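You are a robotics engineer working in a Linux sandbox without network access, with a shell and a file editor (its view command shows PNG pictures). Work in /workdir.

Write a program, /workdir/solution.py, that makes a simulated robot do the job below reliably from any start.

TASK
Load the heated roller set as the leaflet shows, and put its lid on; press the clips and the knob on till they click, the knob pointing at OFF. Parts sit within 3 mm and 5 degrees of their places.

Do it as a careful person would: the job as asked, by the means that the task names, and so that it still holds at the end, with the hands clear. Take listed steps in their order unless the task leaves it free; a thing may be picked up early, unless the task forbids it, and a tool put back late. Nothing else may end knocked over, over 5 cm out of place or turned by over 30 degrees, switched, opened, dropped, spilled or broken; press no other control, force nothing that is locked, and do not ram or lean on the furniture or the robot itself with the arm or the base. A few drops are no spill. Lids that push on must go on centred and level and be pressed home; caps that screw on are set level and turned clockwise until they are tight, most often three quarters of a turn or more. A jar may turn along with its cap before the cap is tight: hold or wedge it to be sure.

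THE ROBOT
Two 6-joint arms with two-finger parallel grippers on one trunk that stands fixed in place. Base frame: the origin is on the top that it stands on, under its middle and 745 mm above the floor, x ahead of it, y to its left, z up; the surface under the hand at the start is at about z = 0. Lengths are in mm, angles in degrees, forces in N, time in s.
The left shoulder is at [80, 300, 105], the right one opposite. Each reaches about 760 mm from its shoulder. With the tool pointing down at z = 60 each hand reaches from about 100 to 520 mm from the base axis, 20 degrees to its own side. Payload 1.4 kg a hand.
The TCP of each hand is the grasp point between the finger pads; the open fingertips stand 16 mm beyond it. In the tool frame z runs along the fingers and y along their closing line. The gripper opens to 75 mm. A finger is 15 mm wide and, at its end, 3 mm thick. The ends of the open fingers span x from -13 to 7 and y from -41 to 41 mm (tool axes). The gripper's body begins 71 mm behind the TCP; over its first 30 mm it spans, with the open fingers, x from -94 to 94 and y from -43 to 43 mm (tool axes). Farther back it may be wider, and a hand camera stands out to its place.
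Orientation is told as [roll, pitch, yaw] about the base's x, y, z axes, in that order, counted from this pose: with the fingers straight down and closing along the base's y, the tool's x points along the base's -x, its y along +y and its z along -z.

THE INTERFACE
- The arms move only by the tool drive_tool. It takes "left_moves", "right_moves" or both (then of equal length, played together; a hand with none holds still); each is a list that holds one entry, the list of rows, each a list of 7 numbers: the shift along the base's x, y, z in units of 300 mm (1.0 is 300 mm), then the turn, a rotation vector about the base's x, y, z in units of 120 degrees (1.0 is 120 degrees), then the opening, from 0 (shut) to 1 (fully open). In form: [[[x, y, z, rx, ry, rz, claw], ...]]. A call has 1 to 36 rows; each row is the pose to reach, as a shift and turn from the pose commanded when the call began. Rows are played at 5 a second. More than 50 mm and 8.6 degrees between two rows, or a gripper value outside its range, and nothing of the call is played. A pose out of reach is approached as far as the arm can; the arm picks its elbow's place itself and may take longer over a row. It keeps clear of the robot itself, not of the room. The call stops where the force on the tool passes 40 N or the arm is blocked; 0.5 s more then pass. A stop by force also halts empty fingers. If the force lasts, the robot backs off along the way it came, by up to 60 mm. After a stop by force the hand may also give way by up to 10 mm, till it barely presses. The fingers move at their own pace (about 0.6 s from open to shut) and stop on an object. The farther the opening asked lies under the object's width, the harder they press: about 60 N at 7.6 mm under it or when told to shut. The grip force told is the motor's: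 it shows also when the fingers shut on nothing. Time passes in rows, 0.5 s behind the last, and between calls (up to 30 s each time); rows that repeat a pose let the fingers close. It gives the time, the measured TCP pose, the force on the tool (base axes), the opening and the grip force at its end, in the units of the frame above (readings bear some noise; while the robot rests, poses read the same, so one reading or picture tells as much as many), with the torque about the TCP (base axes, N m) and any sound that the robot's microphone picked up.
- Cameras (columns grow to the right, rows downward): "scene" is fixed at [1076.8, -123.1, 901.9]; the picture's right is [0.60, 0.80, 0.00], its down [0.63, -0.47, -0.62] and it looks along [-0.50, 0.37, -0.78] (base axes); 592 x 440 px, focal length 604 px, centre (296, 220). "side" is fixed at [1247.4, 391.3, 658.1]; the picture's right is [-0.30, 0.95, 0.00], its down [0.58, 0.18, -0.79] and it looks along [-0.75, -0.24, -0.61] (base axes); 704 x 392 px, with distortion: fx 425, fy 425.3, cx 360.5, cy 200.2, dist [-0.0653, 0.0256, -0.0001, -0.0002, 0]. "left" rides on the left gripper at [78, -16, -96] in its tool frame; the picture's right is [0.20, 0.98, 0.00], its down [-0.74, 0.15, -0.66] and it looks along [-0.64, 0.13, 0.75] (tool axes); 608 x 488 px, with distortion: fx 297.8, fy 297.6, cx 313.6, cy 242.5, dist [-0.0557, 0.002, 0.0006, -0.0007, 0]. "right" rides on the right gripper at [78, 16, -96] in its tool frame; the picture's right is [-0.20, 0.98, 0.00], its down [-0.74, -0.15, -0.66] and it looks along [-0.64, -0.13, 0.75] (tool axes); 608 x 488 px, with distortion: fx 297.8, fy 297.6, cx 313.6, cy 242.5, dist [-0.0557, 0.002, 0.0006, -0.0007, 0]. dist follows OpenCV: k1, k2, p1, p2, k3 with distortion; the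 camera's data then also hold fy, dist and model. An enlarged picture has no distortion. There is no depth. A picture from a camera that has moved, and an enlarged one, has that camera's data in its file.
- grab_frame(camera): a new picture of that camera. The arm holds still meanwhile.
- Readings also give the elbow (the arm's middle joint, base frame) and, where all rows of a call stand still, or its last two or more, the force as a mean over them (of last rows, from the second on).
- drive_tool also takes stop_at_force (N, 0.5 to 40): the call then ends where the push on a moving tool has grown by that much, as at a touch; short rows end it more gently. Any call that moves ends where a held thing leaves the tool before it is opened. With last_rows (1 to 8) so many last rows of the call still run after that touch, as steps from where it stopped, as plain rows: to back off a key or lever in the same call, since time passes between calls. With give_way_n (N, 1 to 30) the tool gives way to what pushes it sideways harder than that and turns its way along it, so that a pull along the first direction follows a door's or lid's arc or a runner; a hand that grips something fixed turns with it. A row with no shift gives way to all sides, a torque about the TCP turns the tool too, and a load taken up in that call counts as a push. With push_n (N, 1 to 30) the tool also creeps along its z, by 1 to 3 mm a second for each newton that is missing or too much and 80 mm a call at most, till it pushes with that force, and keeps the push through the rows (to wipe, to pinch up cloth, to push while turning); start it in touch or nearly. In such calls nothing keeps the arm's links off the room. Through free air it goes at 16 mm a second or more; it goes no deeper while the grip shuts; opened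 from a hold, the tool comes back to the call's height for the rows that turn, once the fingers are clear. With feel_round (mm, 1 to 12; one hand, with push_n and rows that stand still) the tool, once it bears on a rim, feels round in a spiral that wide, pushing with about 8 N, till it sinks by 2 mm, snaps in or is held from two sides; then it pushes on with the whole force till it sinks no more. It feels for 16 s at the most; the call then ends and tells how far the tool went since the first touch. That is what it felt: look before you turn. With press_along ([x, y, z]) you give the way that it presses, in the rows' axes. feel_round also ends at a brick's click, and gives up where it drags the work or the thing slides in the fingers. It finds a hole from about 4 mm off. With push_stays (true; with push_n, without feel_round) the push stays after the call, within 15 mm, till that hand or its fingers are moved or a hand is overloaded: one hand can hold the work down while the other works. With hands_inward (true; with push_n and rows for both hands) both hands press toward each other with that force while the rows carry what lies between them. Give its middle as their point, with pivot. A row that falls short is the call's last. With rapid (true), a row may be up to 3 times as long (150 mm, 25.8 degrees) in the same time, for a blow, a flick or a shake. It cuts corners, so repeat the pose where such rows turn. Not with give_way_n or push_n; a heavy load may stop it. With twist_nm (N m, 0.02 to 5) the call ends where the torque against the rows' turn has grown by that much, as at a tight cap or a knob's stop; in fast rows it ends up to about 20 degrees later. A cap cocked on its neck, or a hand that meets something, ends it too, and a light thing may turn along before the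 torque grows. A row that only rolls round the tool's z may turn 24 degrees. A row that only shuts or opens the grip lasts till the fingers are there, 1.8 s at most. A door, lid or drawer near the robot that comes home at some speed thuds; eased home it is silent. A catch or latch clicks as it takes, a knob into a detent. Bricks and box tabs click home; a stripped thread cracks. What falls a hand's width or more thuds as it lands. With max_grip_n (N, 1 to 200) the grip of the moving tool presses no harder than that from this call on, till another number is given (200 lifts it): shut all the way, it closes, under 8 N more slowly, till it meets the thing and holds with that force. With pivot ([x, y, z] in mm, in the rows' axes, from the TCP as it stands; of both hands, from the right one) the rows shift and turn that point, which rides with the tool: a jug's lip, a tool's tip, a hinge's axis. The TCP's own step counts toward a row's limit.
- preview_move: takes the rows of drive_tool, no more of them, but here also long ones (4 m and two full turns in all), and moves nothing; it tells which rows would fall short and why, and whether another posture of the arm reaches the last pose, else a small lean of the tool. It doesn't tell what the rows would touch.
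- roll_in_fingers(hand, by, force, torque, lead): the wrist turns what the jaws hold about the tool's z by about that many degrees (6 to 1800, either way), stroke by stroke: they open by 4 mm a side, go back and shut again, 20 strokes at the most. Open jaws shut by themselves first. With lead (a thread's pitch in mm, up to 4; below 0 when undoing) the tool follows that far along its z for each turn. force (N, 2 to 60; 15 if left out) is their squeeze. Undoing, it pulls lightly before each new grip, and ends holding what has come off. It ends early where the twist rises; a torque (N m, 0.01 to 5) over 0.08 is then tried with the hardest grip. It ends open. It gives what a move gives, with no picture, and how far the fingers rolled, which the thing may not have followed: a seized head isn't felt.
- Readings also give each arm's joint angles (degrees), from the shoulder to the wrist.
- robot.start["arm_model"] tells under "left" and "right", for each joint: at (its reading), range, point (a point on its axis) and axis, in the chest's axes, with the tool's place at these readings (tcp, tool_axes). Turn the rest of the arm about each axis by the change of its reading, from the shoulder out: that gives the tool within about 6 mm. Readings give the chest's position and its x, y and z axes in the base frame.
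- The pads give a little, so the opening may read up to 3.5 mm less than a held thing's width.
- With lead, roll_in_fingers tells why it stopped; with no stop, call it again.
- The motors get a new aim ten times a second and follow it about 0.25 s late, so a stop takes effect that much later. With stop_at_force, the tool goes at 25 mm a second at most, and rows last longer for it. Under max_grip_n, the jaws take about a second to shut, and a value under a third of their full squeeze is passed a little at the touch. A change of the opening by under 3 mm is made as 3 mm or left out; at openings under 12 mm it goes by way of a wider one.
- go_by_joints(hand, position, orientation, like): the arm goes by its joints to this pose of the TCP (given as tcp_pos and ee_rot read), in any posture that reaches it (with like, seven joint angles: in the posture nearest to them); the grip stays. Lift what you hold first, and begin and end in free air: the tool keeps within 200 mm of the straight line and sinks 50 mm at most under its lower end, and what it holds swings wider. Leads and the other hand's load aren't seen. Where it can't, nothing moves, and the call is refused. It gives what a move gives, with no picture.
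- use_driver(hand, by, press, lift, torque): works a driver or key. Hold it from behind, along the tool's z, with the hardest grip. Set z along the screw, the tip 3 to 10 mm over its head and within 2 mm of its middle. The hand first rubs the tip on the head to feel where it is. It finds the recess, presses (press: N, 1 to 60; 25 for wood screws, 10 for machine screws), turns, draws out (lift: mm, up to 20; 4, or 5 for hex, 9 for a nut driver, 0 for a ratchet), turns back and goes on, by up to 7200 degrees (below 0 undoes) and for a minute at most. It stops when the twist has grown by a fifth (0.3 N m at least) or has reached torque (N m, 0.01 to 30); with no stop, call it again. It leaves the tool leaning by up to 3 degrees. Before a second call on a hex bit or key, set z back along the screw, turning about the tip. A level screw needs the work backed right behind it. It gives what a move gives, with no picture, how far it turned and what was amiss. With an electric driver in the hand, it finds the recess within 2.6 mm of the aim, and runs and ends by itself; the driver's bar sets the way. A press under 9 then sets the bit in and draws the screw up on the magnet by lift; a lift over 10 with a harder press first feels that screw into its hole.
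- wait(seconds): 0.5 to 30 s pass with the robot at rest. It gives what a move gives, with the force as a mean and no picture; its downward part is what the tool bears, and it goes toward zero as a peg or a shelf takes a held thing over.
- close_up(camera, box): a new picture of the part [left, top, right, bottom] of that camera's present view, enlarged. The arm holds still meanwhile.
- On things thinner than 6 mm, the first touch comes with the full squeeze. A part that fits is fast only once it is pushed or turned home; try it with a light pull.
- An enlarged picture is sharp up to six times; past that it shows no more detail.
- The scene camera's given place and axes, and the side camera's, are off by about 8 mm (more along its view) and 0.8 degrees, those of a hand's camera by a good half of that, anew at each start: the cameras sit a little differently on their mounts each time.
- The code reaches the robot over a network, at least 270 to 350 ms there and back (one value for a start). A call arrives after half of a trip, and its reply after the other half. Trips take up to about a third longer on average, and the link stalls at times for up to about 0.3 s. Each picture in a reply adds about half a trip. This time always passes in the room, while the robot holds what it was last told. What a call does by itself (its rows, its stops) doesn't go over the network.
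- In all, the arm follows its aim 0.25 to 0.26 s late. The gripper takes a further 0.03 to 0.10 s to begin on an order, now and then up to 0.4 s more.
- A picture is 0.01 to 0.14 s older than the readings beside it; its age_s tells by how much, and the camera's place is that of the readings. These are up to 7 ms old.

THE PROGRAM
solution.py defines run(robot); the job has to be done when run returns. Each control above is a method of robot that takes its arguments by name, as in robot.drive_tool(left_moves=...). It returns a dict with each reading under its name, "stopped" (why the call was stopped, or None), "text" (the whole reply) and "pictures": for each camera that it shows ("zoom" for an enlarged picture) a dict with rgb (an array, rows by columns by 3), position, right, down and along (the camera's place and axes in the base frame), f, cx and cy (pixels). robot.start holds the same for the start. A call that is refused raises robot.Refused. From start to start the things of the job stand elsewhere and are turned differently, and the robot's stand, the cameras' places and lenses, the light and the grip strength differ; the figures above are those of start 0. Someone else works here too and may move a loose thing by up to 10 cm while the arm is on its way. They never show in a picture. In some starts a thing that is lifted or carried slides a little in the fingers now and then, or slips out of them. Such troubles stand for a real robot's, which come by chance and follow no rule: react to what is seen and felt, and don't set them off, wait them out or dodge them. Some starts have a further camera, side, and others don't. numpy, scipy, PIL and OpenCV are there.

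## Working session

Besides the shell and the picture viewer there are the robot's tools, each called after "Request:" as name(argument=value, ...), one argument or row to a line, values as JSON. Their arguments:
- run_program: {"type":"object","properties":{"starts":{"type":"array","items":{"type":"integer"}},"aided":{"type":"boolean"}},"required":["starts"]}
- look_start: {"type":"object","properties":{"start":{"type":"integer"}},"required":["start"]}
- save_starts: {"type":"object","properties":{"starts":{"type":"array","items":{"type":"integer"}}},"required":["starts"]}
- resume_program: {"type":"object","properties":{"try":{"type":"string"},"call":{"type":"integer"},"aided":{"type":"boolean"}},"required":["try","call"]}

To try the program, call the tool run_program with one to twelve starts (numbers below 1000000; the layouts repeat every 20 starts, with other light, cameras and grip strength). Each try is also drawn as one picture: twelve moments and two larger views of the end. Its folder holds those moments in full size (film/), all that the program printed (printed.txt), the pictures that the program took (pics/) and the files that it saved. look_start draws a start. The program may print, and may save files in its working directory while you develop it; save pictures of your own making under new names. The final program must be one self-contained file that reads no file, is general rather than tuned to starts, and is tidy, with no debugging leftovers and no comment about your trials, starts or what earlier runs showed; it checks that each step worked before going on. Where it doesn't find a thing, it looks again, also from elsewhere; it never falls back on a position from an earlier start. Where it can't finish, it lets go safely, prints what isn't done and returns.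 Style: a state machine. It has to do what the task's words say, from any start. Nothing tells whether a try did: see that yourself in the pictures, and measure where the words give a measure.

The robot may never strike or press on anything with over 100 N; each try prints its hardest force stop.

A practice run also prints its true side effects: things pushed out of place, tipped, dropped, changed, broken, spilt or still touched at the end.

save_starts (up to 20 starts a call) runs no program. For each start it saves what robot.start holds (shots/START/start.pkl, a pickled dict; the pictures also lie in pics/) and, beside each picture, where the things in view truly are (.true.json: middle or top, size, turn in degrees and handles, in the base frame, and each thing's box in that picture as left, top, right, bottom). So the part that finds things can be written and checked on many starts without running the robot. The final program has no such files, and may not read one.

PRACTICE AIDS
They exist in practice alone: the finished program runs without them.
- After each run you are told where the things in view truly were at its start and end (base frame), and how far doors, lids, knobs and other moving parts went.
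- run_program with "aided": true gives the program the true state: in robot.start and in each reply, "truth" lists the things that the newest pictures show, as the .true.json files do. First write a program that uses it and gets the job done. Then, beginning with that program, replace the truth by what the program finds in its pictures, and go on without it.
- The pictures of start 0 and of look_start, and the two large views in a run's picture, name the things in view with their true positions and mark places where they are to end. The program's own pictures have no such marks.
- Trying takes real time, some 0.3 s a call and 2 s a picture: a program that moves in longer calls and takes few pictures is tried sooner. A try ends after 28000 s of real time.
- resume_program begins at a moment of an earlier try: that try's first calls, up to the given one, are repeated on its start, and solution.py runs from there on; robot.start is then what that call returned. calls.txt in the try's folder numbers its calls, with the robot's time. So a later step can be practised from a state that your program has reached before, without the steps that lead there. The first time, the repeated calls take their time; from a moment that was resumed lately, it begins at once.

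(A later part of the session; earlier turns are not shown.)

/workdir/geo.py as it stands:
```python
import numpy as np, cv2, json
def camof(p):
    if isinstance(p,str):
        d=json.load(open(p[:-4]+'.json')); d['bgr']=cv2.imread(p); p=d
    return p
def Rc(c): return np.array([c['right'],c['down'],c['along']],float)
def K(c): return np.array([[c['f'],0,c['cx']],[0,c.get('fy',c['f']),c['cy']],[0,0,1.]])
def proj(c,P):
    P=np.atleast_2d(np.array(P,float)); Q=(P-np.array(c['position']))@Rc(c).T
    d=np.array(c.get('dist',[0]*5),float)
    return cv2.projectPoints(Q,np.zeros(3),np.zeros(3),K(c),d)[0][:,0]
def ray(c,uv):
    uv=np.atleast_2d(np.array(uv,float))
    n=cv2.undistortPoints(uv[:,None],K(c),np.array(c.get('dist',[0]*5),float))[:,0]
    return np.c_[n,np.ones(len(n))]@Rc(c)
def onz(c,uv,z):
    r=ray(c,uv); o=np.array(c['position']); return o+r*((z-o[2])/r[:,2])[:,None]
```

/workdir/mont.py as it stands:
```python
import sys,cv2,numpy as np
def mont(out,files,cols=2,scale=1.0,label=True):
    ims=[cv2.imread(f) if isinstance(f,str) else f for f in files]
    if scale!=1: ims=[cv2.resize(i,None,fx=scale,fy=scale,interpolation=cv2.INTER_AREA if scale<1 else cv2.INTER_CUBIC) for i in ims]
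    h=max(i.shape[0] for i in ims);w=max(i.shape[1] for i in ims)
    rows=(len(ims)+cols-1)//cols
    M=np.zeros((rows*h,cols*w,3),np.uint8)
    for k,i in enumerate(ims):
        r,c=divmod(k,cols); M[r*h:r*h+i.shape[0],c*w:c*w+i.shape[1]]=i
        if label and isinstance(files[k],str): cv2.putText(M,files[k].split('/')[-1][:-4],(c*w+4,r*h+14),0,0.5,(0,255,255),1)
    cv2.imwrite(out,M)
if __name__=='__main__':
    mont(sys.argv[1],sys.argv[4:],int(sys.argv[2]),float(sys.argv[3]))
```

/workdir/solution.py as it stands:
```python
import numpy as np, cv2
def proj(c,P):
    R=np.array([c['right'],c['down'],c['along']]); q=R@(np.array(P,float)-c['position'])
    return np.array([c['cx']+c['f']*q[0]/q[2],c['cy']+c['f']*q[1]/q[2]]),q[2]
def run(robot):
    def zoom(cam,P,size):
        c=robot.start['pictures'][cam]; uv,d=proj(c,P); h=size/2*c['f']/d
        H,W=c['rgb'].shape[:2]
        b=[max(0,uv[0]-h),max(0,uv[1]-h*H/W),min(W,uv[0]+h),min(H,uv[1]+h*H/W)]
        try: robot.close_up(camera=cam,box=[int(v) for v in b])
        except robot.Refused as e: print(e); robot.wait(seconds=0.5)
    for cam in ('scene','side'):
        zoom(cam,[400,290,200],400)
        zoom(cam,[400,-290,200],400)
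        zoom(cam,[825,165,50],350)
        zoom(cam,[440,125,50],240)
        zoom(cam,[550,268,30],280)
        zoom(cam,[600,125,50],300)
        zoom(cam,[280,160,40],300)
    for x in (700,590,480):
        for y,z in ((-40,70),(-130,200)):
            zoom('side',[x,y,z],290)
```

View /workdir/v/a.png

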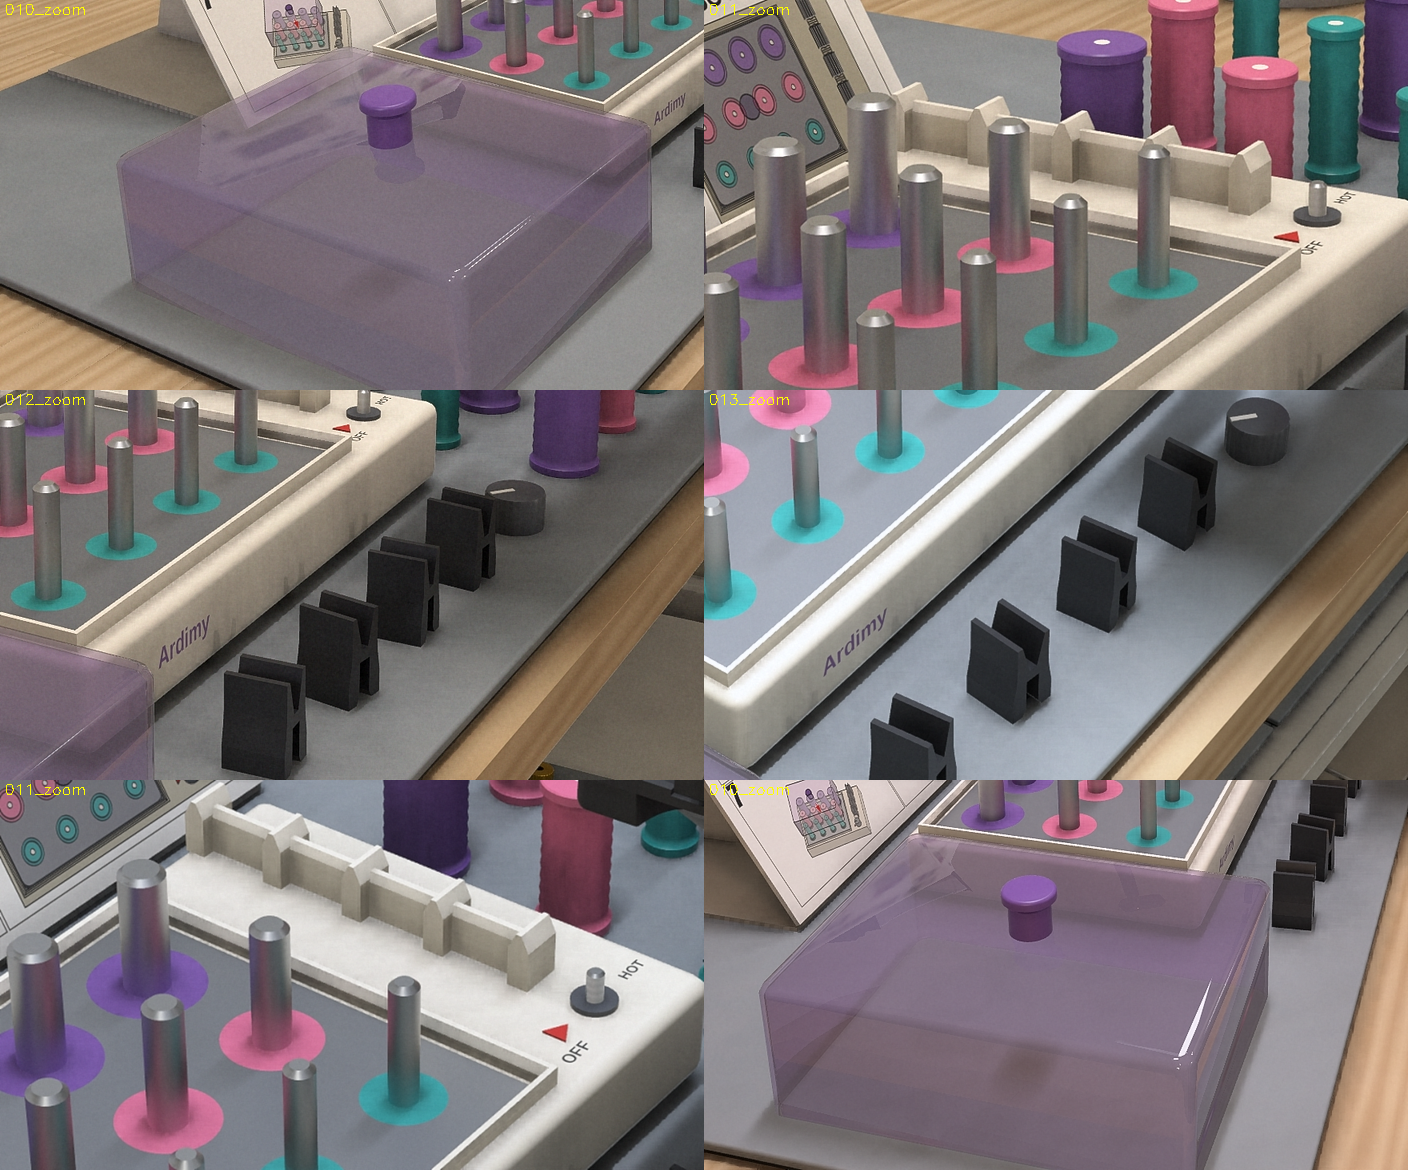

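```bash
cd /workdir; cat > kin.py <<'E'
import numpy as np, pickle
from scipy.spatial.transform import Rotation as Ro
S=pickle.load(open('/workdir/shots/0/start.pkl','rb'))
def rot(axis,deg):
    a=np.array(axis,float); a/=np.linalg.norm(a); return Ro.from_rotvec(a*np.radians(deg)).as_matrix()
class Arm:
    def __init__(s,m,chest=(0,0,105.1)):
        ix=[0,1,3,4,5,6]
        s.at=np.array(m['at'])[ix]; s.rng=np.array(m['range'])[ix]
        s.pt=np.array(m['point'])[ix]+chest; s.ax=np.array(m['axis'])[ix]
        s.tcp=np.array(m['tcp'])+chest; s.R=np.array(m['tool_axes']).T
    def fk(s,q,full=False):
        R=np.eye(3);t=np.zeros(3);P=[];A=[]
        for i in range(6):
            P.append(R@s.pt[i]+t);A.append(R@s.ax[i])
            r=rot(s.ax[i],q[i]-s.at[i]); t=t+R@(s.pt[i]-r@s.pt[i]); R=R@r
        p=R@s.tcp+t;Rt=R@s.R
        return (p,Rt,np.array(P),np.array(A)) if full else (p,Rt)
    def jac(s,q):
        p,R,P,A=s.fk(q,True); return np.vstack([np.cross(A,p-P).T,A.T])
    def ik(s,p,R,q=None,it=60):
        q=np.array(s.at if q is None else q,float)
        for k in range(it):
            p0,R0,P,A=s.fk(q,True)
            e=np.r_[p-p0,200*Ro.from_matrix(R@R0.T).as_rotvec()]
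            if np.linalg.norm(e)<0.05: break
            J=np.vstack([np.cross(A,p0-P).T,200*A.T])
            d=np.linalg.solve(J.T@J+30*np.eye(6),J.T@e); d=np.degrees(d); d*=min(1,20/np.abs(d).max())
            q=np.clip(q+d,s.rng[:,0],s.rng[:,1])
        return q,np.linalg.norm(e)
L=Arm(S['arm_model']['left']);Rr=Arm(S['arm_model']['right'])
R0=np.diag([-1.,1,-1])
def tool(az,tilt,roll=0):
    "fingers lean by tilt toward azimuth az; camera below for tilt>0"
    return rot([0,0,1],az)@rot([0,1,0],-tilt)@R0@rot([0,0,1],roll)
E
python3 - <<'E'
from kin import *
np.set_printoptions(precision=1,suppress=True,linewidth=200)
print(L.fk(L.at))
# radial reach ranges vs tilt and z
for z in (30,60,100,140,170):
    out=[]
    for tilt in (-20,0,20,30,40,45,50,55,60,70,80,90):
        ok=[]
        q=None
        for r in range(400,800,5):
            q,e=L.ik(np.array([60+r,300,z]),tool(0,tilt),q)
            if e<0.5: ok.append(r)
            elif ok: break
        q=None
        for r in range(ok[0] if ok else 400,60,-5):
            q,e=L.ik(np.array([60+r,300,z]),tool(0,tilt),q)
            if e<0.5: ok.append(r)
            else: break
        out.append(f'{tilt}:{min(ok)}-{max(ok)}' if ok else f'{tilt}:-')
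    print(z,' '.join(out))
E
```

```text
(array([399.8, 291.9, 115.8]), array([[-1., -0.,  0.],
       [-0.,  1., -0.],
       [-0., -0., -1.]]))
30 -20:- 0:65-460 20:65-550 30:65-595 40:95-635 45:120-660 50:145-680 55:165-695 60:225-715 70:305-745 80:335-765 90:490-775
60 -20:- 0:65-440 20:65-535 30:65-580 40:75-625 45:100-650 50:130-670 55:150-690 60:175-710 70:265-740 80:325-760 90:435-775
100 -20:- 0:65-410 20:65-520 30:65-565 40:65-610 45:65-635 50:95-655 55:125-680 60:150-695 70:195-730 80:280-755 90:340-775
140 -20:- 0:- 20:65-495 30:65-545 40:65-590 45:65-615 50:65-640 55:85-660 60:115-685 70:170-720 80:215-750 90:295-770
170 -20:- 0:- 20:80-470 30:65-525 40:65-575 45:65-600 50:65-625 55:65-650 60:75-670 70:145-710 80:195-740 90:230-765
```

```bash
cd /workdir
cat > xlib.py <<'E'
import numpy as np, cv2, pickle, time
from scipy.spatial.transform import Rotation as Ro
np.set_printoptions(precision=1,suppress=True,linewidth=200)
R0=np.diag([-1.,1,-1])
def rot(axis,deg):
    a=np.array(axis,float); a/=np.linalg.norm(a); return Ro.from_rotvec(a*np.radians(deg)).as_matrix()
def tool(az,tilt,roll=0): return rot([0,0,1],az)@rot([0,1,0],-tilt)@R0@rot([0,0,1],roll)
class X:
    def __init__(s,robot):
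        s.r=robot; s.log=[]; s.take(robot.start,'start'); s.g=s.last['left_gripper_width']/75; s.g=min(1,s.g)
    def take(s,r,tag):
        if 'left_tcp_pos' in r:
            s.last=r; s.p=np.array(r['left_tcp_pos']); s.R=Ro.from_euler('xyz',r['left_ee_rot'],degrees=True).as_matrix()@R0
        d={k:v for k,v in r.items() if k!='pictures'}; d['tag']=tag; d['pics']=list(r.get('pictures',{})); d['wall']=time.time()
        s.log.append(d); pickle.dump(s.log,open('log.pkl','wb')); return r
    def rel(s,d=(0,0,0),rv=(0,0,0),g=None,step=30,astep=6,hold=0,tag='',**kw):
        d=np.array(d,float); rv=np.array(rv,float)
        if g is not None: s.g=g
        n=int(max(1,np.ceil(np.linalg.norm(d)/step),np.ceil(np.linalg.norm(rv)/astep)))
        rows=[[*(d*k/n/300),*(rv*k/n/120),s.g] for k in range(1,n+1)]; rows+=[rows[-1]]*hold
        r=s.take(s.r.drive_tool(left_moves=[[[float(v) for v in w] for w in rows]],**kw),(tag,d,rv,s.g)); 
        return r
    def go(s,p,R=None,**kw):
        rv=np.zeros(3) if R is None else Ro.from_matrix(R@s.R.T).as_rotvec(degrees=True)
        return s.rel(np.array(p)-s.p,rv,**kw)
    def show(s,t=''):
        r=s.last; print(t,'t',r['time'],'p',s.p,'rot',r['left_ee_rot'],'F',r['left_contact_force'],'w',r['left_gripper_width'],r['left_finger_force'],r['stopped'] or '')
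    def grab(s,c='left'): return s.take(s.r.grab_frame(camera=c),'grab')['pictures'][c]
    def zoom(s,cam,P,size):
        c=s.r.start['pictures'][cam]; R=np.array([c['right'],c['down'],c['along']]); q=R@(np.array(P,float)-c['position'])
        uv=np.array([c['cx']+c['f']*q[0]/q[2],c['cy']+c['f']*q[1]/q[2]]); h=size/2*c['f']/q[2]; H,W=c['rgb'].shape[:2]
        b=[max(0,uv[0]-h),max(0,uv[1]-h*H/W),min(W,uv[0]+h),min(H,uv[1]+h*H/W)]
        try: return s.take(s.r.close_up(camera=cam,box=[int(v) for v in b]),'zoom')
        except s.r.Refused as e: print(e)
E
cat > e1.py <<'E'
def run(robot):
    x=X(robot); t0=time.time()
    r=x.go([400,280,190],tool(0,20)); print(r['text']); print(list(r), list(r['pictures']), time.time()-t0)
    for p,az,t in [([470,190,170],-15,30),([560,142,170],-15,45),([640,100,170],-15,58),([600,190,170],-10,50),([430,150,150],-20,20),([430,150,150],-90,20),([560,280,120],0,35),([330,200,150],-20,10),([280,120,150],-40,30),([500,142,160],-20,35)]:
        x.go(p,tool(az,t)); x.show(f'{p} {az} {t}'); print('  err',x.p-p,Ro.from_matrix(x.R@tool(az,t).T).as_rotvec(degrees=True),x.log[-1]['pics'])
        x.grab()
    for ax in range(3):
        for d in (2,2,2,2,-2,-2,-2,-2,-2,-2,1,1,1,1):
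            p=x.p.copy(); v=np.zeros(3); v[ax]=d; x.rel(v); print(ax,d,x.p-p,x.last['left_contact_force'],x.last['left_joint angles'])
    print(time.time()-t0)
E
cat xlib.py e1.py > solution.py
```

```text
(no output)
```

Request:
run_program(
  starts=[13],
  aided=true,
)

```text
start 13: the program ran to its end; ended at 77 s after 63 calls; force stops 0; side effects: none; picture: runs/005_start13/film.png
truly, at the start (base frame, mm): roller heater middle [550.0, 142.0, 53.0], turned 180.0 degrees; large roller middle [345.0, 282.0, 40.0], turned -180.0 degrees; large roller middle [279.0, 216.0, 40.0], turned 180.0 degrees; large roller middle [213.0, 150.0, 40.0], turned 180.0 degrees; roller lid middle [825.0, 182.0, 57.0], turned -90.0 degrees; large roller middle [345.0, 84.0, 40.0], turned 180.0 degrees; medium roller middle [279.0, 282.0, 40.0], turned -180.0 degrees; medium roller middle [213.0, 216.0, 40.0], turned 180.0 degrees; medium roller middle [345.0, 150.0, 40.0], turned 180.0 degrees; medium roller middle [279.0, 84.0, 40.0], turned 180.0 degrees; small roller middle [213.0, 282.0, 40.0], turned -180.0 degrees; small roller middle [345.0, 216.0, 40.0], turned 180.0 degrees; small roller middle [279.0, 150.0, 40.0], turned 180.0 degrees; small roller middle [213.0, 84.0, 40.0], turned 180.0 degrees; roller clip middle [670.0, 287.0, 27.0], turned -175.0 degrees; roller clip middle [610.0, 287.0, 27.0], turned 172.0 degrees
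truly, at the end (base frame, mm): roller heater middle [550.0, 142.0, 53.0], turned 180.0 degrees; large roller middle [345.0, 282.0, 40.0], turned -180.0 degrees; large roller middle [279.0, 216.0, 40.0], turned 180.0 degrees; large roller middle [213.0, 150.0, 40.0], turned 180.0 degrees; roller lid middle [825.0, 182.0, 57.0], turned -90.0 degrees; large roller middle [345.0, 84.0, 40.0], turned 180.0 degrees; medium roller middle [279.0, 282.0, 40.0], turned -180.0 degrees; medium roller middle [213.0, 216.0, 40.0], turned 180.0 degrees; medium roller middle [345.0, 150.0, 40.0], turned 180.0 degrees; medium roller middle [279.0, 84.0, 40.0], turned 180.0 degrees; small roller middle [213.0, 282.0, 40.0], turned -180.0 degrees; small roller middle [345.0, 216.0, 40.0], turned 180.0 degrees; small roller middle [279.0, 150.0, 40.0], turned 180.0 degrees; small roller middle [213.0, 84.0, 40.0], turned 180.0 degrees; roller clip middle [670.0, 287.0, 27.0], turned -175.0 degrees; roller clip middle [610.0, 287.0, 27.0], turned 172.0 degrees
] [20.2, 20.8, 0.0, 76.9, 45.8, 90.8, 0.0]
0 1 [ 0.   0.2 -0.2] [4.2, -0.6, 1.9] [20.1, 20.8, 0.0, 76.9, 45.8, 90.8, 0.0]
0 1 [0. 0. 0.] [4.7, -1.5, 1.8] [20.1, 20.8, 0.0, 76.9, 45.8, 90.8, 0.0]
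0 1 [ 0.1  0.4 -0.1] [2.1, 0.4, 0.6] [20.1, 20.8, 0.0, 76.9, 45.8, 90.8, 0.0]
1 2 [ 0.4  0.7 -0.1] [2.2, -0.8, 0.7] [20.0, 20.8, 0.0, 76.9, 45.8, 90.8, -0.1]
1 2 [0.1 0.6 0. ] [2.9, -3.1, 1.4] [19.9, 20.8, 0.0, 76.9, 45.8, 90.7, -0.1]
1 2 [0.6 1.9 0. ] [6.4, -3.7, 2.6] [19.7, 20.8, 0.0, 76.9, 45.8, 90.7, -0.1]
1 2 [ 0.8  2.2 -0.1] [6.7, -3.7, 3.5] [19.4, 20.8, 0.0, 77.0, 45.8, 90.7, -0.1]
1 -2 [-0.2  0.  -0.2] [6.5, -2.3, 3.1] [19.4, 20.8, 0.0, 77.0, 45.8, 90.7, -0.1]
1 -2 [-0.2 -0.5 -0.1] [3.2, -1.7, 2.5] [19.5, 20.8, 0.0, 77.0, 45.8, 90.7, -0.1]
1 -2 [-0.5 -1.1  0.1] [4.7, -0.8, 0.9] [19.6, 20.8, 0.0, 77.0, 45.8, 90.8, -0.1]
1 -2 [-0.3 -0.7 -0.1] [1.9, -0.5, 0.6] [19.7, 20.8, 0.0, 77.0, 45.8, 90.8, 0.0]
1 -2 [-0.2 -0.4  0. ] [2.0, 1.2, 0.1] [19.8, 20.8, 0.0, 77.0, 45.8, 90.8, 0.0]
1 -2 [-1.2 -3.1  0. ] [-0.4, 1.6, -1.5] [20.2, 20.8, 0.0, 77.0, 45.8, 90.8, 0.2]
1 1 [ 0.  -0.2  0. ] [-1.1, 1.1, -1.4] [20.2, 20.8, 0.0, 77.0, 45.8, 90.8, 0.3]
1 1 [0.1 0.1 0.1] [-1.0, 1.4, -0.7] [20.2, 20.8, 0.0, 77.0, 45.8, 90.8, 0.3]
1 1 [0.1 0.3 0. ] [-1.4, 0.4, -1.4] [20.1, 20.8, 0.0, 77.0, 45.8, 90.8, 0.3]
1 1 [0.  0.  0.1] [2.9, 0.0, 0.8] [20.1, 20.8, 0.0, 77.0, 45.8, 90.8, 0.3]
2 2 [0.1 0.2 0.1] [-1.5, 0.5, -1.6] [20.1, 20.8, 0.0, 77.0, 45.8, 90.8, 0.3]
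2 2 [0.2 0.4 0. ] [-3.1, 2.0, -3.8] [20.0, 20.8, 0.0, 77.0, 45.8, 90.8, 0.3]
2 2 [ 0.5 -0.5  1.2] [-4.8, 1.7, -5.0] [20.1, 20.8, 0.0, 76.8, 45.8, 90.8, 0.3]
2 2 [ 2.4 -0.4  5.7] [-6.4, 2.1, -5.9] [20.0, 20.8, 0.0, 75.8, 46.1, 90.8, 0.3]
2 -2 [-0.5 -0.2  0. ] [-3.4, 1.4, -2.9] [20.1, 20.8, 0.0, 75.7, 46.2, 90.8, 0.3]
2 -2 [ 0.1 -0.1  0. ] [-0.7, -0.4, -0.3] [20.1, 20.8, 0.0, 75.7, 46.2, 90.8, 0.3]
2 -2 [0.2 0.6 0. ] [2.6, 0.4, 2.4] [20.0, 20.8, 0.0, 75.8, 46.2, 90.8, 0.3]
2 -2 [-1.   0.1 -1.6] [4.8, -1.7, 3.4] [20.0, 20.8, 0.0, 76.0, 46.1, 90.8, 0.3]
2 -2 [-1.7  0.1 -2.9] [5.6, -1.2, 4.7] [20.1, 20.8, 0.0, 76.5, 46.1, 90.8, 0.3]
2 -2 [-1.   1.  -2.8] [5.2, -1.9, 3.0] [20.0, 20.8, 0.0, 77.0, 46.1, 90.8, 0.3]
2 1 [ 0.1  0.  -0.1] [5.8, -1.3, 3.8] [20.0, 20.7, 0.0, 77.1, 46.0, 90.8, 0.3]
2 1 [-0.1 -0.1 -0.1] [3.1, -1.6, 3.1] [20.0, 20.7, 0.0, 77.1, 46.0, 90.8, 0.3]
2 1 [-0.1  0.   0. ] [2.5, -1.2, 2.4] [20.0, 20.7, 0.0, 77.1, 46.0, 90.8, 0.3]
2 1 [0. 0. 0.] [1.0, -0.6, 0.4] [20.0, 20.7, 0.0, 77.1, 46.0, 90.8, 0.3]
177.3069474697113
```

```bash
cd /workdir; ls runs/ runs/005*/ ; ls runs/005*/pics | wc -l;  ls runs/005*/pics | head -30 | tr '\n' ' '
```

```text
runs/:
002_start1
003_start0
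004_start1
004_start15
004_start4
004_start6
005_start13

runs/005_start13/:
calls.txt
film
film.png
log.pkl
pics
printed.txt
solution.py
28
000_left.json 000_left.png 000_right.json 000_right.png 000_scene.json 000_scene.png 000_side.json 000_side.png 003_left.json 003_left.png 006_left.json 006_left.png 008_left.json 008_left.png 010_left.json 010_left.png 013_left.json 013_left.png 015_left.json 015_left.png 018_left.json 018_left.png 020_left.json 020_left.png 023_left.json 023_left.png 025_left.json 025_left.png 
```

```bash
cd /workdir; head -48 runs/005_start13/printed.txt | cut -c1-200; sed -n '1,6p;24,30p' runs/005_start13/calls.txt; python3 -c "
import pickle
L=pickle.load(open('runs/005_start13/log.pkl','rb'))
import numpy as np
print(np.round(np.diff([l['wall'] for l in L]),1))"
```

```text
time: 1.5
left_tcp_pos: [397.7, 279.5, 187.2]
left_ee_rot: [-0.8, -17.8, -0.5]
left_contact_force: [6.9, 1.4, 6.8]
left_moment: [-0.1, 0.11, -0.1]
left_gripper_width: 75.1
left_finger_force: 0.0
left_joint angles: [3.2, 9.3, 0.0, 79.8, 73.1, 90.0, 2.5]
left_elbow: [123.1, 296.9, 366.1]
right_tcp_pos: [398.3, -292.7, 125.4]
right_ee_rot: [1.0, 0.5, -0.5]
right_contact_force: [0.6, 0.3, 0.2]
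right_moment: [0.01, -0.01, 0.0]
right_gripper_width: 75.1
right_finger_force: 0.2
right_joint angles: [0.6, 25.3, 0.0, 73.5, 81.6, 88.9, 1.1]
right_elbow: [192.8, -299.0, 343.8]
left joints allow a turn about the tool's z of: [120.0, -120.0]
chest position: [0.0, -0.1, 105.1]
chest axes: [[1.0, 0.0, 0.0], [0.0, 1.0, 0.0], [0.0, 0.0, 1.0]]
['stopped', 'text', 'time', 'left_tcp_pos', 'left_ee_rot', 'left_contact_force', 'left_moment', 'left_gripper_width', 'left_finger_force', 'left_joint angles', 'left_elbow', 'right_tcp_pos', 'right_ee
[470, 190, 170] -15 30 t 3.2 p [460.6 192.4 174.9] rot [-0.8, -30.4, -13.0] F [-4.5, 1.8, -1.7] w 75.1 0.0 
  err [-9.4  2.4  4.9] [-0.8 -0.2  1.6] []
[560, 142, 170] -15 45 t 5.5 p [557.  145.5 164.5] rot [0.2, -44.2, -15.6] F [-9.6, 4.1, -4.4] w 75.1 0.0 
  err [-3.   3.5 -5.5] [ 0.3  0.7 -0.5] []
[640, 100, 170] -15 58 t 7.7 p [643.7 101.5 172. ] rot [1.6, -58.3, -16.7] F [-12.8, 5.3, -4.3] w 75.1 0.0 
  err [3.7 1.5 2. ] [ 0.7 -0.5 -0.3] []
[600, 190, 170] -10 50 t 10.0 p [621.5 184.6 166.4] rot [2.0, -53.4, -10.2] F [9.9, -3.3, 2.8] w 75.1 0.0 
  err [21.5 -5.4 -3.6] [ 0.6 -3.6  1.4] []
[430, 150, 150] -20 20 t 12.9 p [435.2 150.9 147.4] rot [0.1, -20.1, -20.0] F [10.3, -3.9, 2.7] w 75.1 0.0 
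  err [ 5.2  0.9 -2.6] [ 0.1 -0.1  0. ] []
[430, 150, 150] -90 20 t 16.8 p [415.2 150.3 160.5] rot [0.2, -18.2, -88.2] F [-10.0, 2.5, -5.5] w 75.1 0.2 
  err [-14.8   0.3  10.5] [ 1.8 -0.2  1.9] []
[560, 280, 120] 0 35 t 21.4 p [547.5 271.7 117.8] rot [-1.5, -34.1, -3.5] F [-10.1, 0.4, -2.2] w 75.1 0.1 
  err [-12.5  -8.3  -2.2] [-1.2  0.9 -4.4] []
[330, 200, 150] -20 10 t 24.8 p [351.8 200.9 145.4] rot [0.3, -12.6, -19.4] F [7.0, -2.3, 2.1] w 75.1 0.1 
  err [21.8  0.9 -4.6] [-0.6 -2.5  0.7] []
[280, 120, 150] -40 30 t 27.3 p [264.9 126.5 152.5] rot [0.2, -26.8, -39.9] F [4.2, -2.8, 3.1] w 75.1 0.1 
  err [-15.1   6.5   2.5] [2.2 2.3 0.2] []
[500, 142, 160] -20 35 t 30.4 p [494.9 141.4 158.9] rot [1.0, -36.0, -20.6] F [-9.8, 3.8, -4.6] w 75.1 0.1 
  err [-5.1 -0.6 -1.1] [ 0.4 -1.2 -0. ] []
0 2 [ 3.7 -1.3  2.6] [-9.1, 3.4, -5.0] [20.3, 19.5, 0.0, 78.1, 45.8, 90.8, -0.1]
0 2 [ 2.2 -0.5  1.1] [-11.2, 3.0, -5.2] [20.3, 19.8, 0.0, 77.6, 45.8, 90.8, -0.1]
0 2 [ 3.9 -0.3  0.4] [-10.0, 3.5, -3.4] [20.2, 20.5, 0.0, 76.6, 45.8, 90.8, -0.1]
0 2 [2.6 0.  1. ] [-10.6, 3.7, -5.0] [20.0, 20.9, 0.0, 76.0, 45.8, 90.7, -0.1]
0 -2 [0.1 0.1 0.3] [-6.5, 2.1, -3.2] [20.0, 20.9, 0.0, 76.0, 45.8, 90.8, -0.1]
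0 -2 [0.  0.  0.2] [-4.2, 0.9, -1.7] [20.0, 20.9, 0.0, 76.0, 45.8, 90.8, -0.1]
0 -2 [ 0.1 -0.2 -0.1] [2.2, -0.6, 2.5] [20.1, 20.9, 0.0, 75.9, 45.8, 90.8, -0.1]
1 1.5 s drive_tool
2 3.2 s drive_tool
3 3.6 s grab_frame
4 5.5 s drive_tool
5 5.8 s grab_frame
6 7.7 s drive_tool
24 34.3 s drive_tool
25 35.3 s drive_tool
26 36.4 s drive_tool
27 37.5 s drive_tool
28 38.5 s drive_tool
29 39.6 s drive_tool
30 40.8 s drive_tool
[3.3 3.2 1.8 3.1 2.  3.1 1.9 3.7 1.6 5.3 2.2 7.2 1.9 7.9 2.4 6.2 1.8 4.5
 2.6 6.6 1.7 2.7 2.3 3.6 2.8 2.5 2.4 2.4 3.3 3.2 3.  3.  3.  3.4 2.2 2.4
 2.1 2.3 2.9 2.4 2.5 2.3 2.6 2.7 2.2 2.1 2.4 2.5 3.1 2.5 2.7 1.9 1.9 2.2
 1.8 1.9 1.8 1.9 2.4 2.  1.8 1.9 2.1]
```

```bash
cd /workdir; python3 mont.py v/a.png 3 0.8 runs/005_start13/pics/0{03,06,08,13,15,18,20,23,25}_left.png
```

```text
(no output)
```

View /workdir/v/a.png

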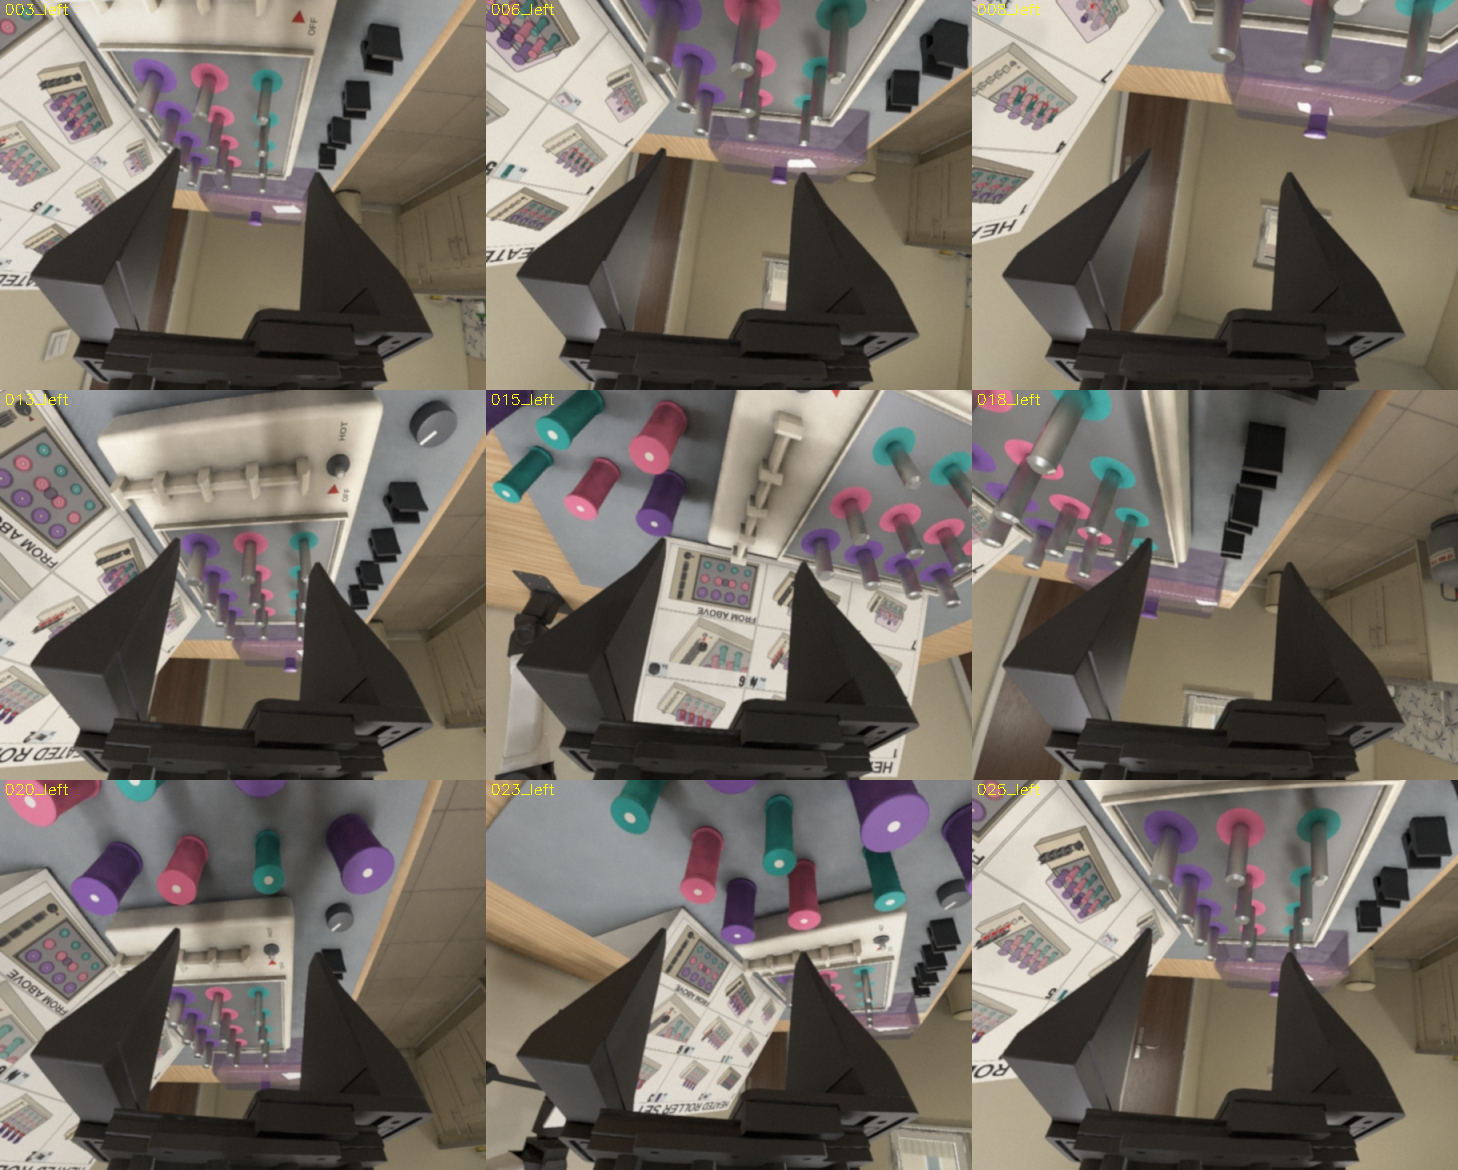

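```bash
cd /workdir; python3 - <<'E'
import pickle,numpy as np,cv2
from kin import *
from geo import *
from mont import mont
np.set_printoptions(precision=2,suppress=True,linewidth=200)
ims=[]
for s in range(20):
    d=pickle.load(open(f'shots/{s}/start.pkl','rb')); c=d['pictures']['left']
    R=Ro.from_euler('xyz',d['left_ee_rot'],degrees=True).as_matrix()@R0
    if s<5: print(s,R.T@(c['position']-d['left_tcp_pos']),(Rc(c)@R).ravel(),c['f'],c['cx'],c['cy'],c['dist'][:2])
    im=c['rgb'][170:270,170:440,::-1].copy(); im[50,:]=255; im[:,52]=255; im[:,225]=255; ims.append(im)
mont('v/a.png',ims,4,1.2)
E
```

```text
0 [ 77.66 -15.15 -96.63] [ 0.2   0.98  0.   -0.74  0.15 -0.66 -0.64  0.13  0.76] 297.8 313.6 242.5 [-0.06  0.  ]
1 [ 78.59 -15.74 -96.47] [ 0.2   0.98  0.   -0.74  0.15 -0.66 -0.64  0.13  0.75] 297.8 313.6 242.5 [-0.06  0.  ]
2 [ 77.9  -16.38 -96.87] [ 0.2   0.98  0.   -0.74  0.15 -0.66 -0.64  0.13  0.76] 297.8 313.6 242.5 [-0.06  0.  ]
3 [ 78.05 -15.79 -96.64] [ 0.2   0.98 -0.   -0.74  0.15 -0.66 -0.64  0.14  0.75] 297.8 313.6 242.5 [-0.06  0.  ]
4 [ 77.55 -16.42 -96.68] [ 0.2   0.98  0.   -0.74  0.15 -0.66 -0.64  0.13  0.75] 297.8 313.6 242.5 [-0.06  0.  ]
```

View /workdir/v/a.png

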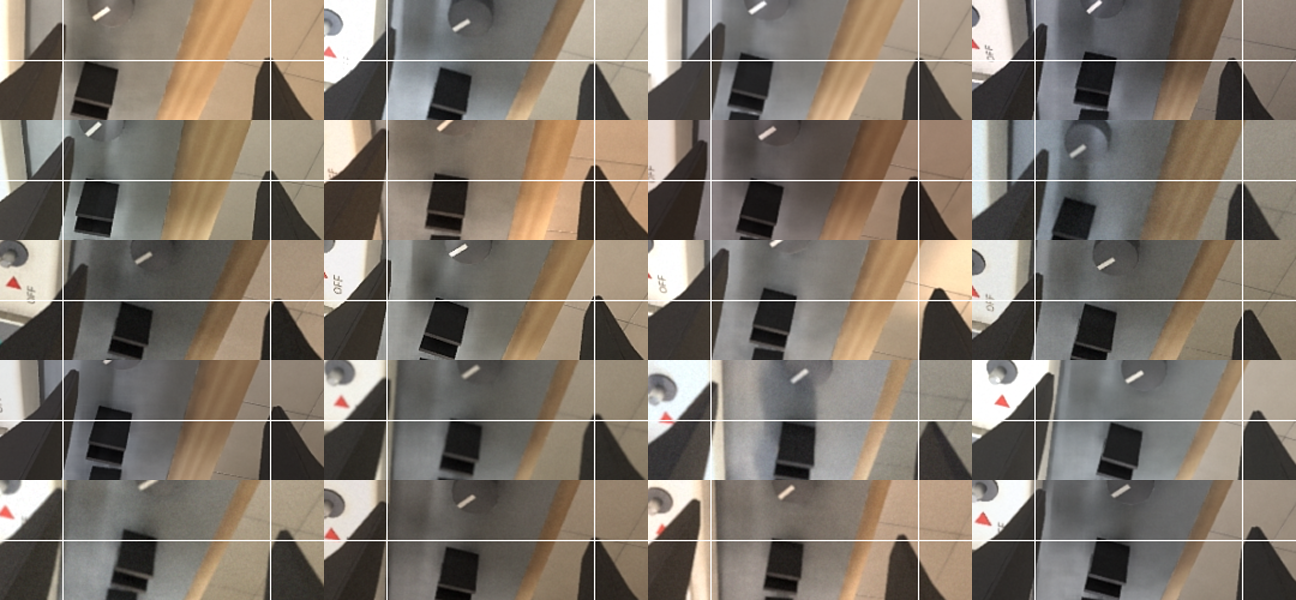

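```bash
cd /workdir
cat > e2.py <<'E'
def tr(x,names=('roller lid','roller heater')):
    x.grab('side')
    print('   ',[(t['name'],t['centre'],t['yaw'],t['tilt']) for t in x.last['truth'] if t['name'] in names])
def run(robot):
    x=X(robot)
    x.go([420,290,170],tool(0,30),g=0.3)
    x.go([720,272,150],tool(-5,63)); x.go([755,272,125],tool(-5,63)); x.show('over')
    x.grab(); x.zoom('side',[750,270,90],400); print(type(x.last['truth']))
    x.rel([0,0,-50],step=5,stop_at_force=6); x.show('touch'); tr(x)
    x.zoom('side',[750,270,90],300)
    x.rel([0,0,-5]); x.show('press')
    x.rel([-30,0,0],step=5); x.show('drag'); tr(x)
    x.rel([-15,0,0],step=5); x.show('drag'); tr(x)
    x.zoom('side',[750,270,90],300)
    x.rel([0,0,70]); x.go([515,142,150],tool(-10,30),g=0.5); x.go([515,142,130]); x.show('above post'); x.grab()
    x.go([515,142,92],step=10); x.show('at post'); x.grab()
    x.rel(g=0,hold=4); x.show('grip')
    for k in range(4):
        x.rel([-10,0,0],step=5,hold=2); x.show('pull'); tr(x)
    x.rel(g=0.5,hold=3); x.rel([0,0,60])
E
cat xlib.py e2.py > solution.py
```

```text
(no output)
```

Request:
run_program(
  starts=[15],
  aided=true,
)

```text
start 15: the program ran to its end; ended at 36 s after 31 calls; force stops 0; side effects: none; picture: runs/006_start15/film.png
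truly, at the start (base frame, mm): roller heater middle [550.0, 142.0, 53.0], turned 180.0 degrees; large roller middle [345.0, 282.0, 40.0], turned -180.0 degrees; large roller middle [279.0, 216.0, 40.0], turned 180.0 degrees; large roller middle [213.0, 150.0, 40.0], turned 180.0 degrees; roller lid middle [825.0, 182.0, 57.0], turned -90.0 degrees; large roller middle [345.0, 84.0, 40.0], turned 180.0 degrees; medium roller middle [279.0, 282.0, 40.0], turned -180.0 degrees; medium roller middle [213.0, 216.0, 40.0], turned 180.0 degrees; medium roller middle [345.0, 150.0, 40.0], turned 180.0 degrees; medium roller middle [279.0, 84.0, 40.0], turned 180.0 degrees; small roller middle [213.0, 282.0, 40.0], turned -180.0 degrees; small roller middle [345.0, 216.0, 40.0], turned 180.0 degrees; small roller middle [279.0, 150.0, 40.0], turned 180.0 degrees; small roller middle [213.0, 84.0, 40.0], turned 180.0 degrees; roller clip middle [670.0, 287.0, 27.0], turned -175.0 degrees; roller clip middle [610.0, 287.0, 27.0], turned 172.0 degrees
truly, at the end (base frame, mm): roller heater middle [550.0, 142.0, 53.0], turned 180.0 degrees; large roller middle [345.0, 282.0, 40.0], turned -180.0 degrees; large roller middle [279.0, 216.0, 40.0], turned 180.0 degrees; large roller middle [213.0, 150.0, 40.0], turned 180.0 degrees; roller lid middle [825.0, 182.0, 57.0], turned -90.0 degrees; large roller middle [345.0, 84.0, 40.0], turned 180.0 degrees; medium roller middle [279.0, 282.0, 40.0], turned -180.0 degrees; medium roller middle [213.0, 216.0, 40.0], turned 180.0 degrees; medium roller middle [345.0, 150.0, 40.0], turned 180.0 degrees; medium roller middle [279.0, 84.0, 40.0], turned 180.0 degrees; small roller middle [213.0, 282.0, 40.0], turned -180.0 degrees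; small roller middle [345.0, 216.0, 40.0], turned 180.0 degrees; small roller middle [279.0, 150.0, 40.0], turned 180.0 degrees; small roller middle [213.0, 84.0, 40.0], turned 180.0 degrees; roller clip middle [670.0, 287.0, 27.0], turned -175.0 degrees; roller clip middle [610.0, 287.0, 27.0], turned 172.0 degrees
over t 6.0 p [769.3 270.5 149.3] rot [0.3, -68.6, -5.1] F [-12.4, 0.5, -2.7] w 22.4 0.2 
<class 'list'>
touch t 8.3 p [765.2 271.1 132.2] rot [0.2, -65.8, -5.2] F [-7.6, 0.7, -2.7] w 22.4 0.0 stopped in row 3 (left hand): the force on the tool changed by as much as was asked; the commanded pose now lies on the row's line, as far along as the tool got
    [('roller heater', [550.0, 142.0, 53.0], 180.0, 0), ('roller lid', [825.0, 182.0, 57.0], -90.0, 0)]
press t 10.2 p [762.7 270.9 112.4] rot [-0.1, -63.5, -4.9] F [10.4, -0.2, -0.2] w 22.4 0.1 
drag t 12.3 p [735.1 271.3 106. ] rot [-0.2, -63.0, -4.9] F [16.6, 0.1, 1.5] w 22.4 0.1 
    [('roller heater', [550.0, 142.0, 53.0], 180.0, 0), ('roller lid', [825.0, 182.0, 57.0], -90.0, 0)]
drag t 14.1 p [718.7 271.8 102.1] rot [-0.2, -62.2, -4.8] F [14.4, 0.5, 0.1] w 22.4 0.0 
    [('roller heater', [550.0, 142.0, 53.0], 180.0, 0), ('roller lid', [825.0, 182.0, 57.0], -90.0, 0)]
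above post t 20.3 p [499.4 145.2 125.3] rot [0.0, -24.9, -10.8] F [10.7, -4.4, 2.9] w 37.6 0.0 
at post t 22.3 p [516.3 139.4 122.3] rot [-0.8, -29.1, -10.4] F [-0.1, -0.9, 3.6] w 37.6 0.0 
grip t 24.8 p [517.8 139.1 121.7] rot [-0.8, -29.2, -10.4] F [-1.0, -0.3, 4.3] w 0.0 40.4 
pull t 26.4 p [520.1 138.  110.9] rot [-0.9, -29.9, -10.3] F [10.1, -4.3, 5.1] w 0.0 39.8 
    [('roller heater', [550.0, 142.0, 53.0], -180.0, 0), ('roller lid', [825.0, 182.0, 57.0], -90.0, 0)]
pull t 28.4 p [518.7 136.  111.1] rot [-1.2, -31.4, -10.1] F [12.0, -3.0, 4.2] w 0.0 39.8 
    [('roller heater', [550.0, 142.0, 53.0], -180.0, 0), ('roller lid', [825.0, 182.0, 57.0], -90.0, 0)]
pull t 30.5 p [518.  135.9 111.4] rot [-1.6, -33.0, -9.4] F [14.5, -2.8, 4.0] w 0.0 40.1 
    [('roller heater', [550.0, 142.0, 53.0], -180.0, 0), ('roller lid', [825.0, 182.0, 57.0], -90.0, 0)]
pull t 32.5 p [516.5 135.9 111.6] rot [-1.6, -34.7, -9.1] F [16.5, -3.9, 1.2] w 0.0 40.2 
    [('roller heater', [550.0, 142.0, 53.0], -180.0, 0), ('roller lid', [825.0, 182.0, 57.0], -90.0, 0)]
```

```bash
cd /workdir; python3 - <<'E'
from kin import *
np.set_printoptions(precision=2,suppress=True,linewidth=200)
ix=[0,1,3,4,5,6]
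for run in ('005_start13','006_start15'):
    Lg=pickle.load(open(f'runs/{run}/log.pkl','rb'))
    A=Arm(Lg[0]['arm_model']['left'])
    E=[]
    for l in Lg:
        if 'left_joint angles' not in l: continue
        q=np.array(l['left_joint angles'])[ix]; p,R=A.fk(q)
        Rm=Ro.from_euler('xyz',l['left_ee_rot'],degrees=True).as_matrix()@R0
        E.append(np.r_[p-l['left_tcp_pos'],Ro.from_matrix(R@Rm.T).as_rotvec(degrees=True)])
    E=np.array(E); print(E.mean(0),E.std(0),np.abs(E).max(0))
# zero-pose geometry
q0=np.array([0,0,0,0,90,0.]); p,R,P,Ax=L.fk(q0,True); print(p,R,P,Ax,sep='\n')
Lg=pickle.load(open(f'runs/005_start13/log.pkl','rb'))
print([k for k in Lg[3]]); print(Lg[3]['text'][:600])
# torques during the small moves
for l in Lg[20:50]:
    q=np.array(l['left_joint angles'])[ix]; J=L.jac(q); J[:3]/=1000
    print(l['tag'][1] if l['tag']!='grab' else '',q,J.T@np.r_[l['left_contact_force'],l['left_moment']])
E
```

```text
[ 0.04 -0.05  0.07 -0.02  0.01 -0.  ] [0.15 0.25 0.25 0.03 0.05 0.05] [0.51 0.48 0.72 0.1  0.11 0.1 ]
[-0.04  0.1  -0.04  0.01  0.02 -0.  ] [0.22 0.27 0.26 0.03 0.05 0.05] [0.47 0.66 0.67 0.07 0.11 0.12]
[ 64.01 299.94 854.43]
[[ 1. -0. -0.]
 [ 0.  1. -0.]
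 [ 0.  0.  1.]]
[[ 60.   300.    64.2 ]
 [ 80.   299.94 105.1 ]
 [ 80.   299.97 369.09]
 [ 19.94 299.99 614.12]
 [-19.56 299.97 688.13]
 [ 19.93 299.97 723.42]]
[[ 0.  0. -1.]
 [-0.  1.  0.]
 [-0.  1. -0.]
 [-0.  1. -0.]
 [-1. -0.  0.]
 [ 0.  0. -1.]]
['stopped', 'text', 'taken', 'truth', 'tag', 'pics', 'wall']
taken
[235.1  15.5   7.5] [20.4 19.  79.1 45.8 90.8 -0.2] [ 0.02  1.59  3.81  2.92 -0.03 -0.1 ]Traceback (most recent call last):
  File "<stdin>", line 20, in <module>
KeyError: 'left_joint angles'
```

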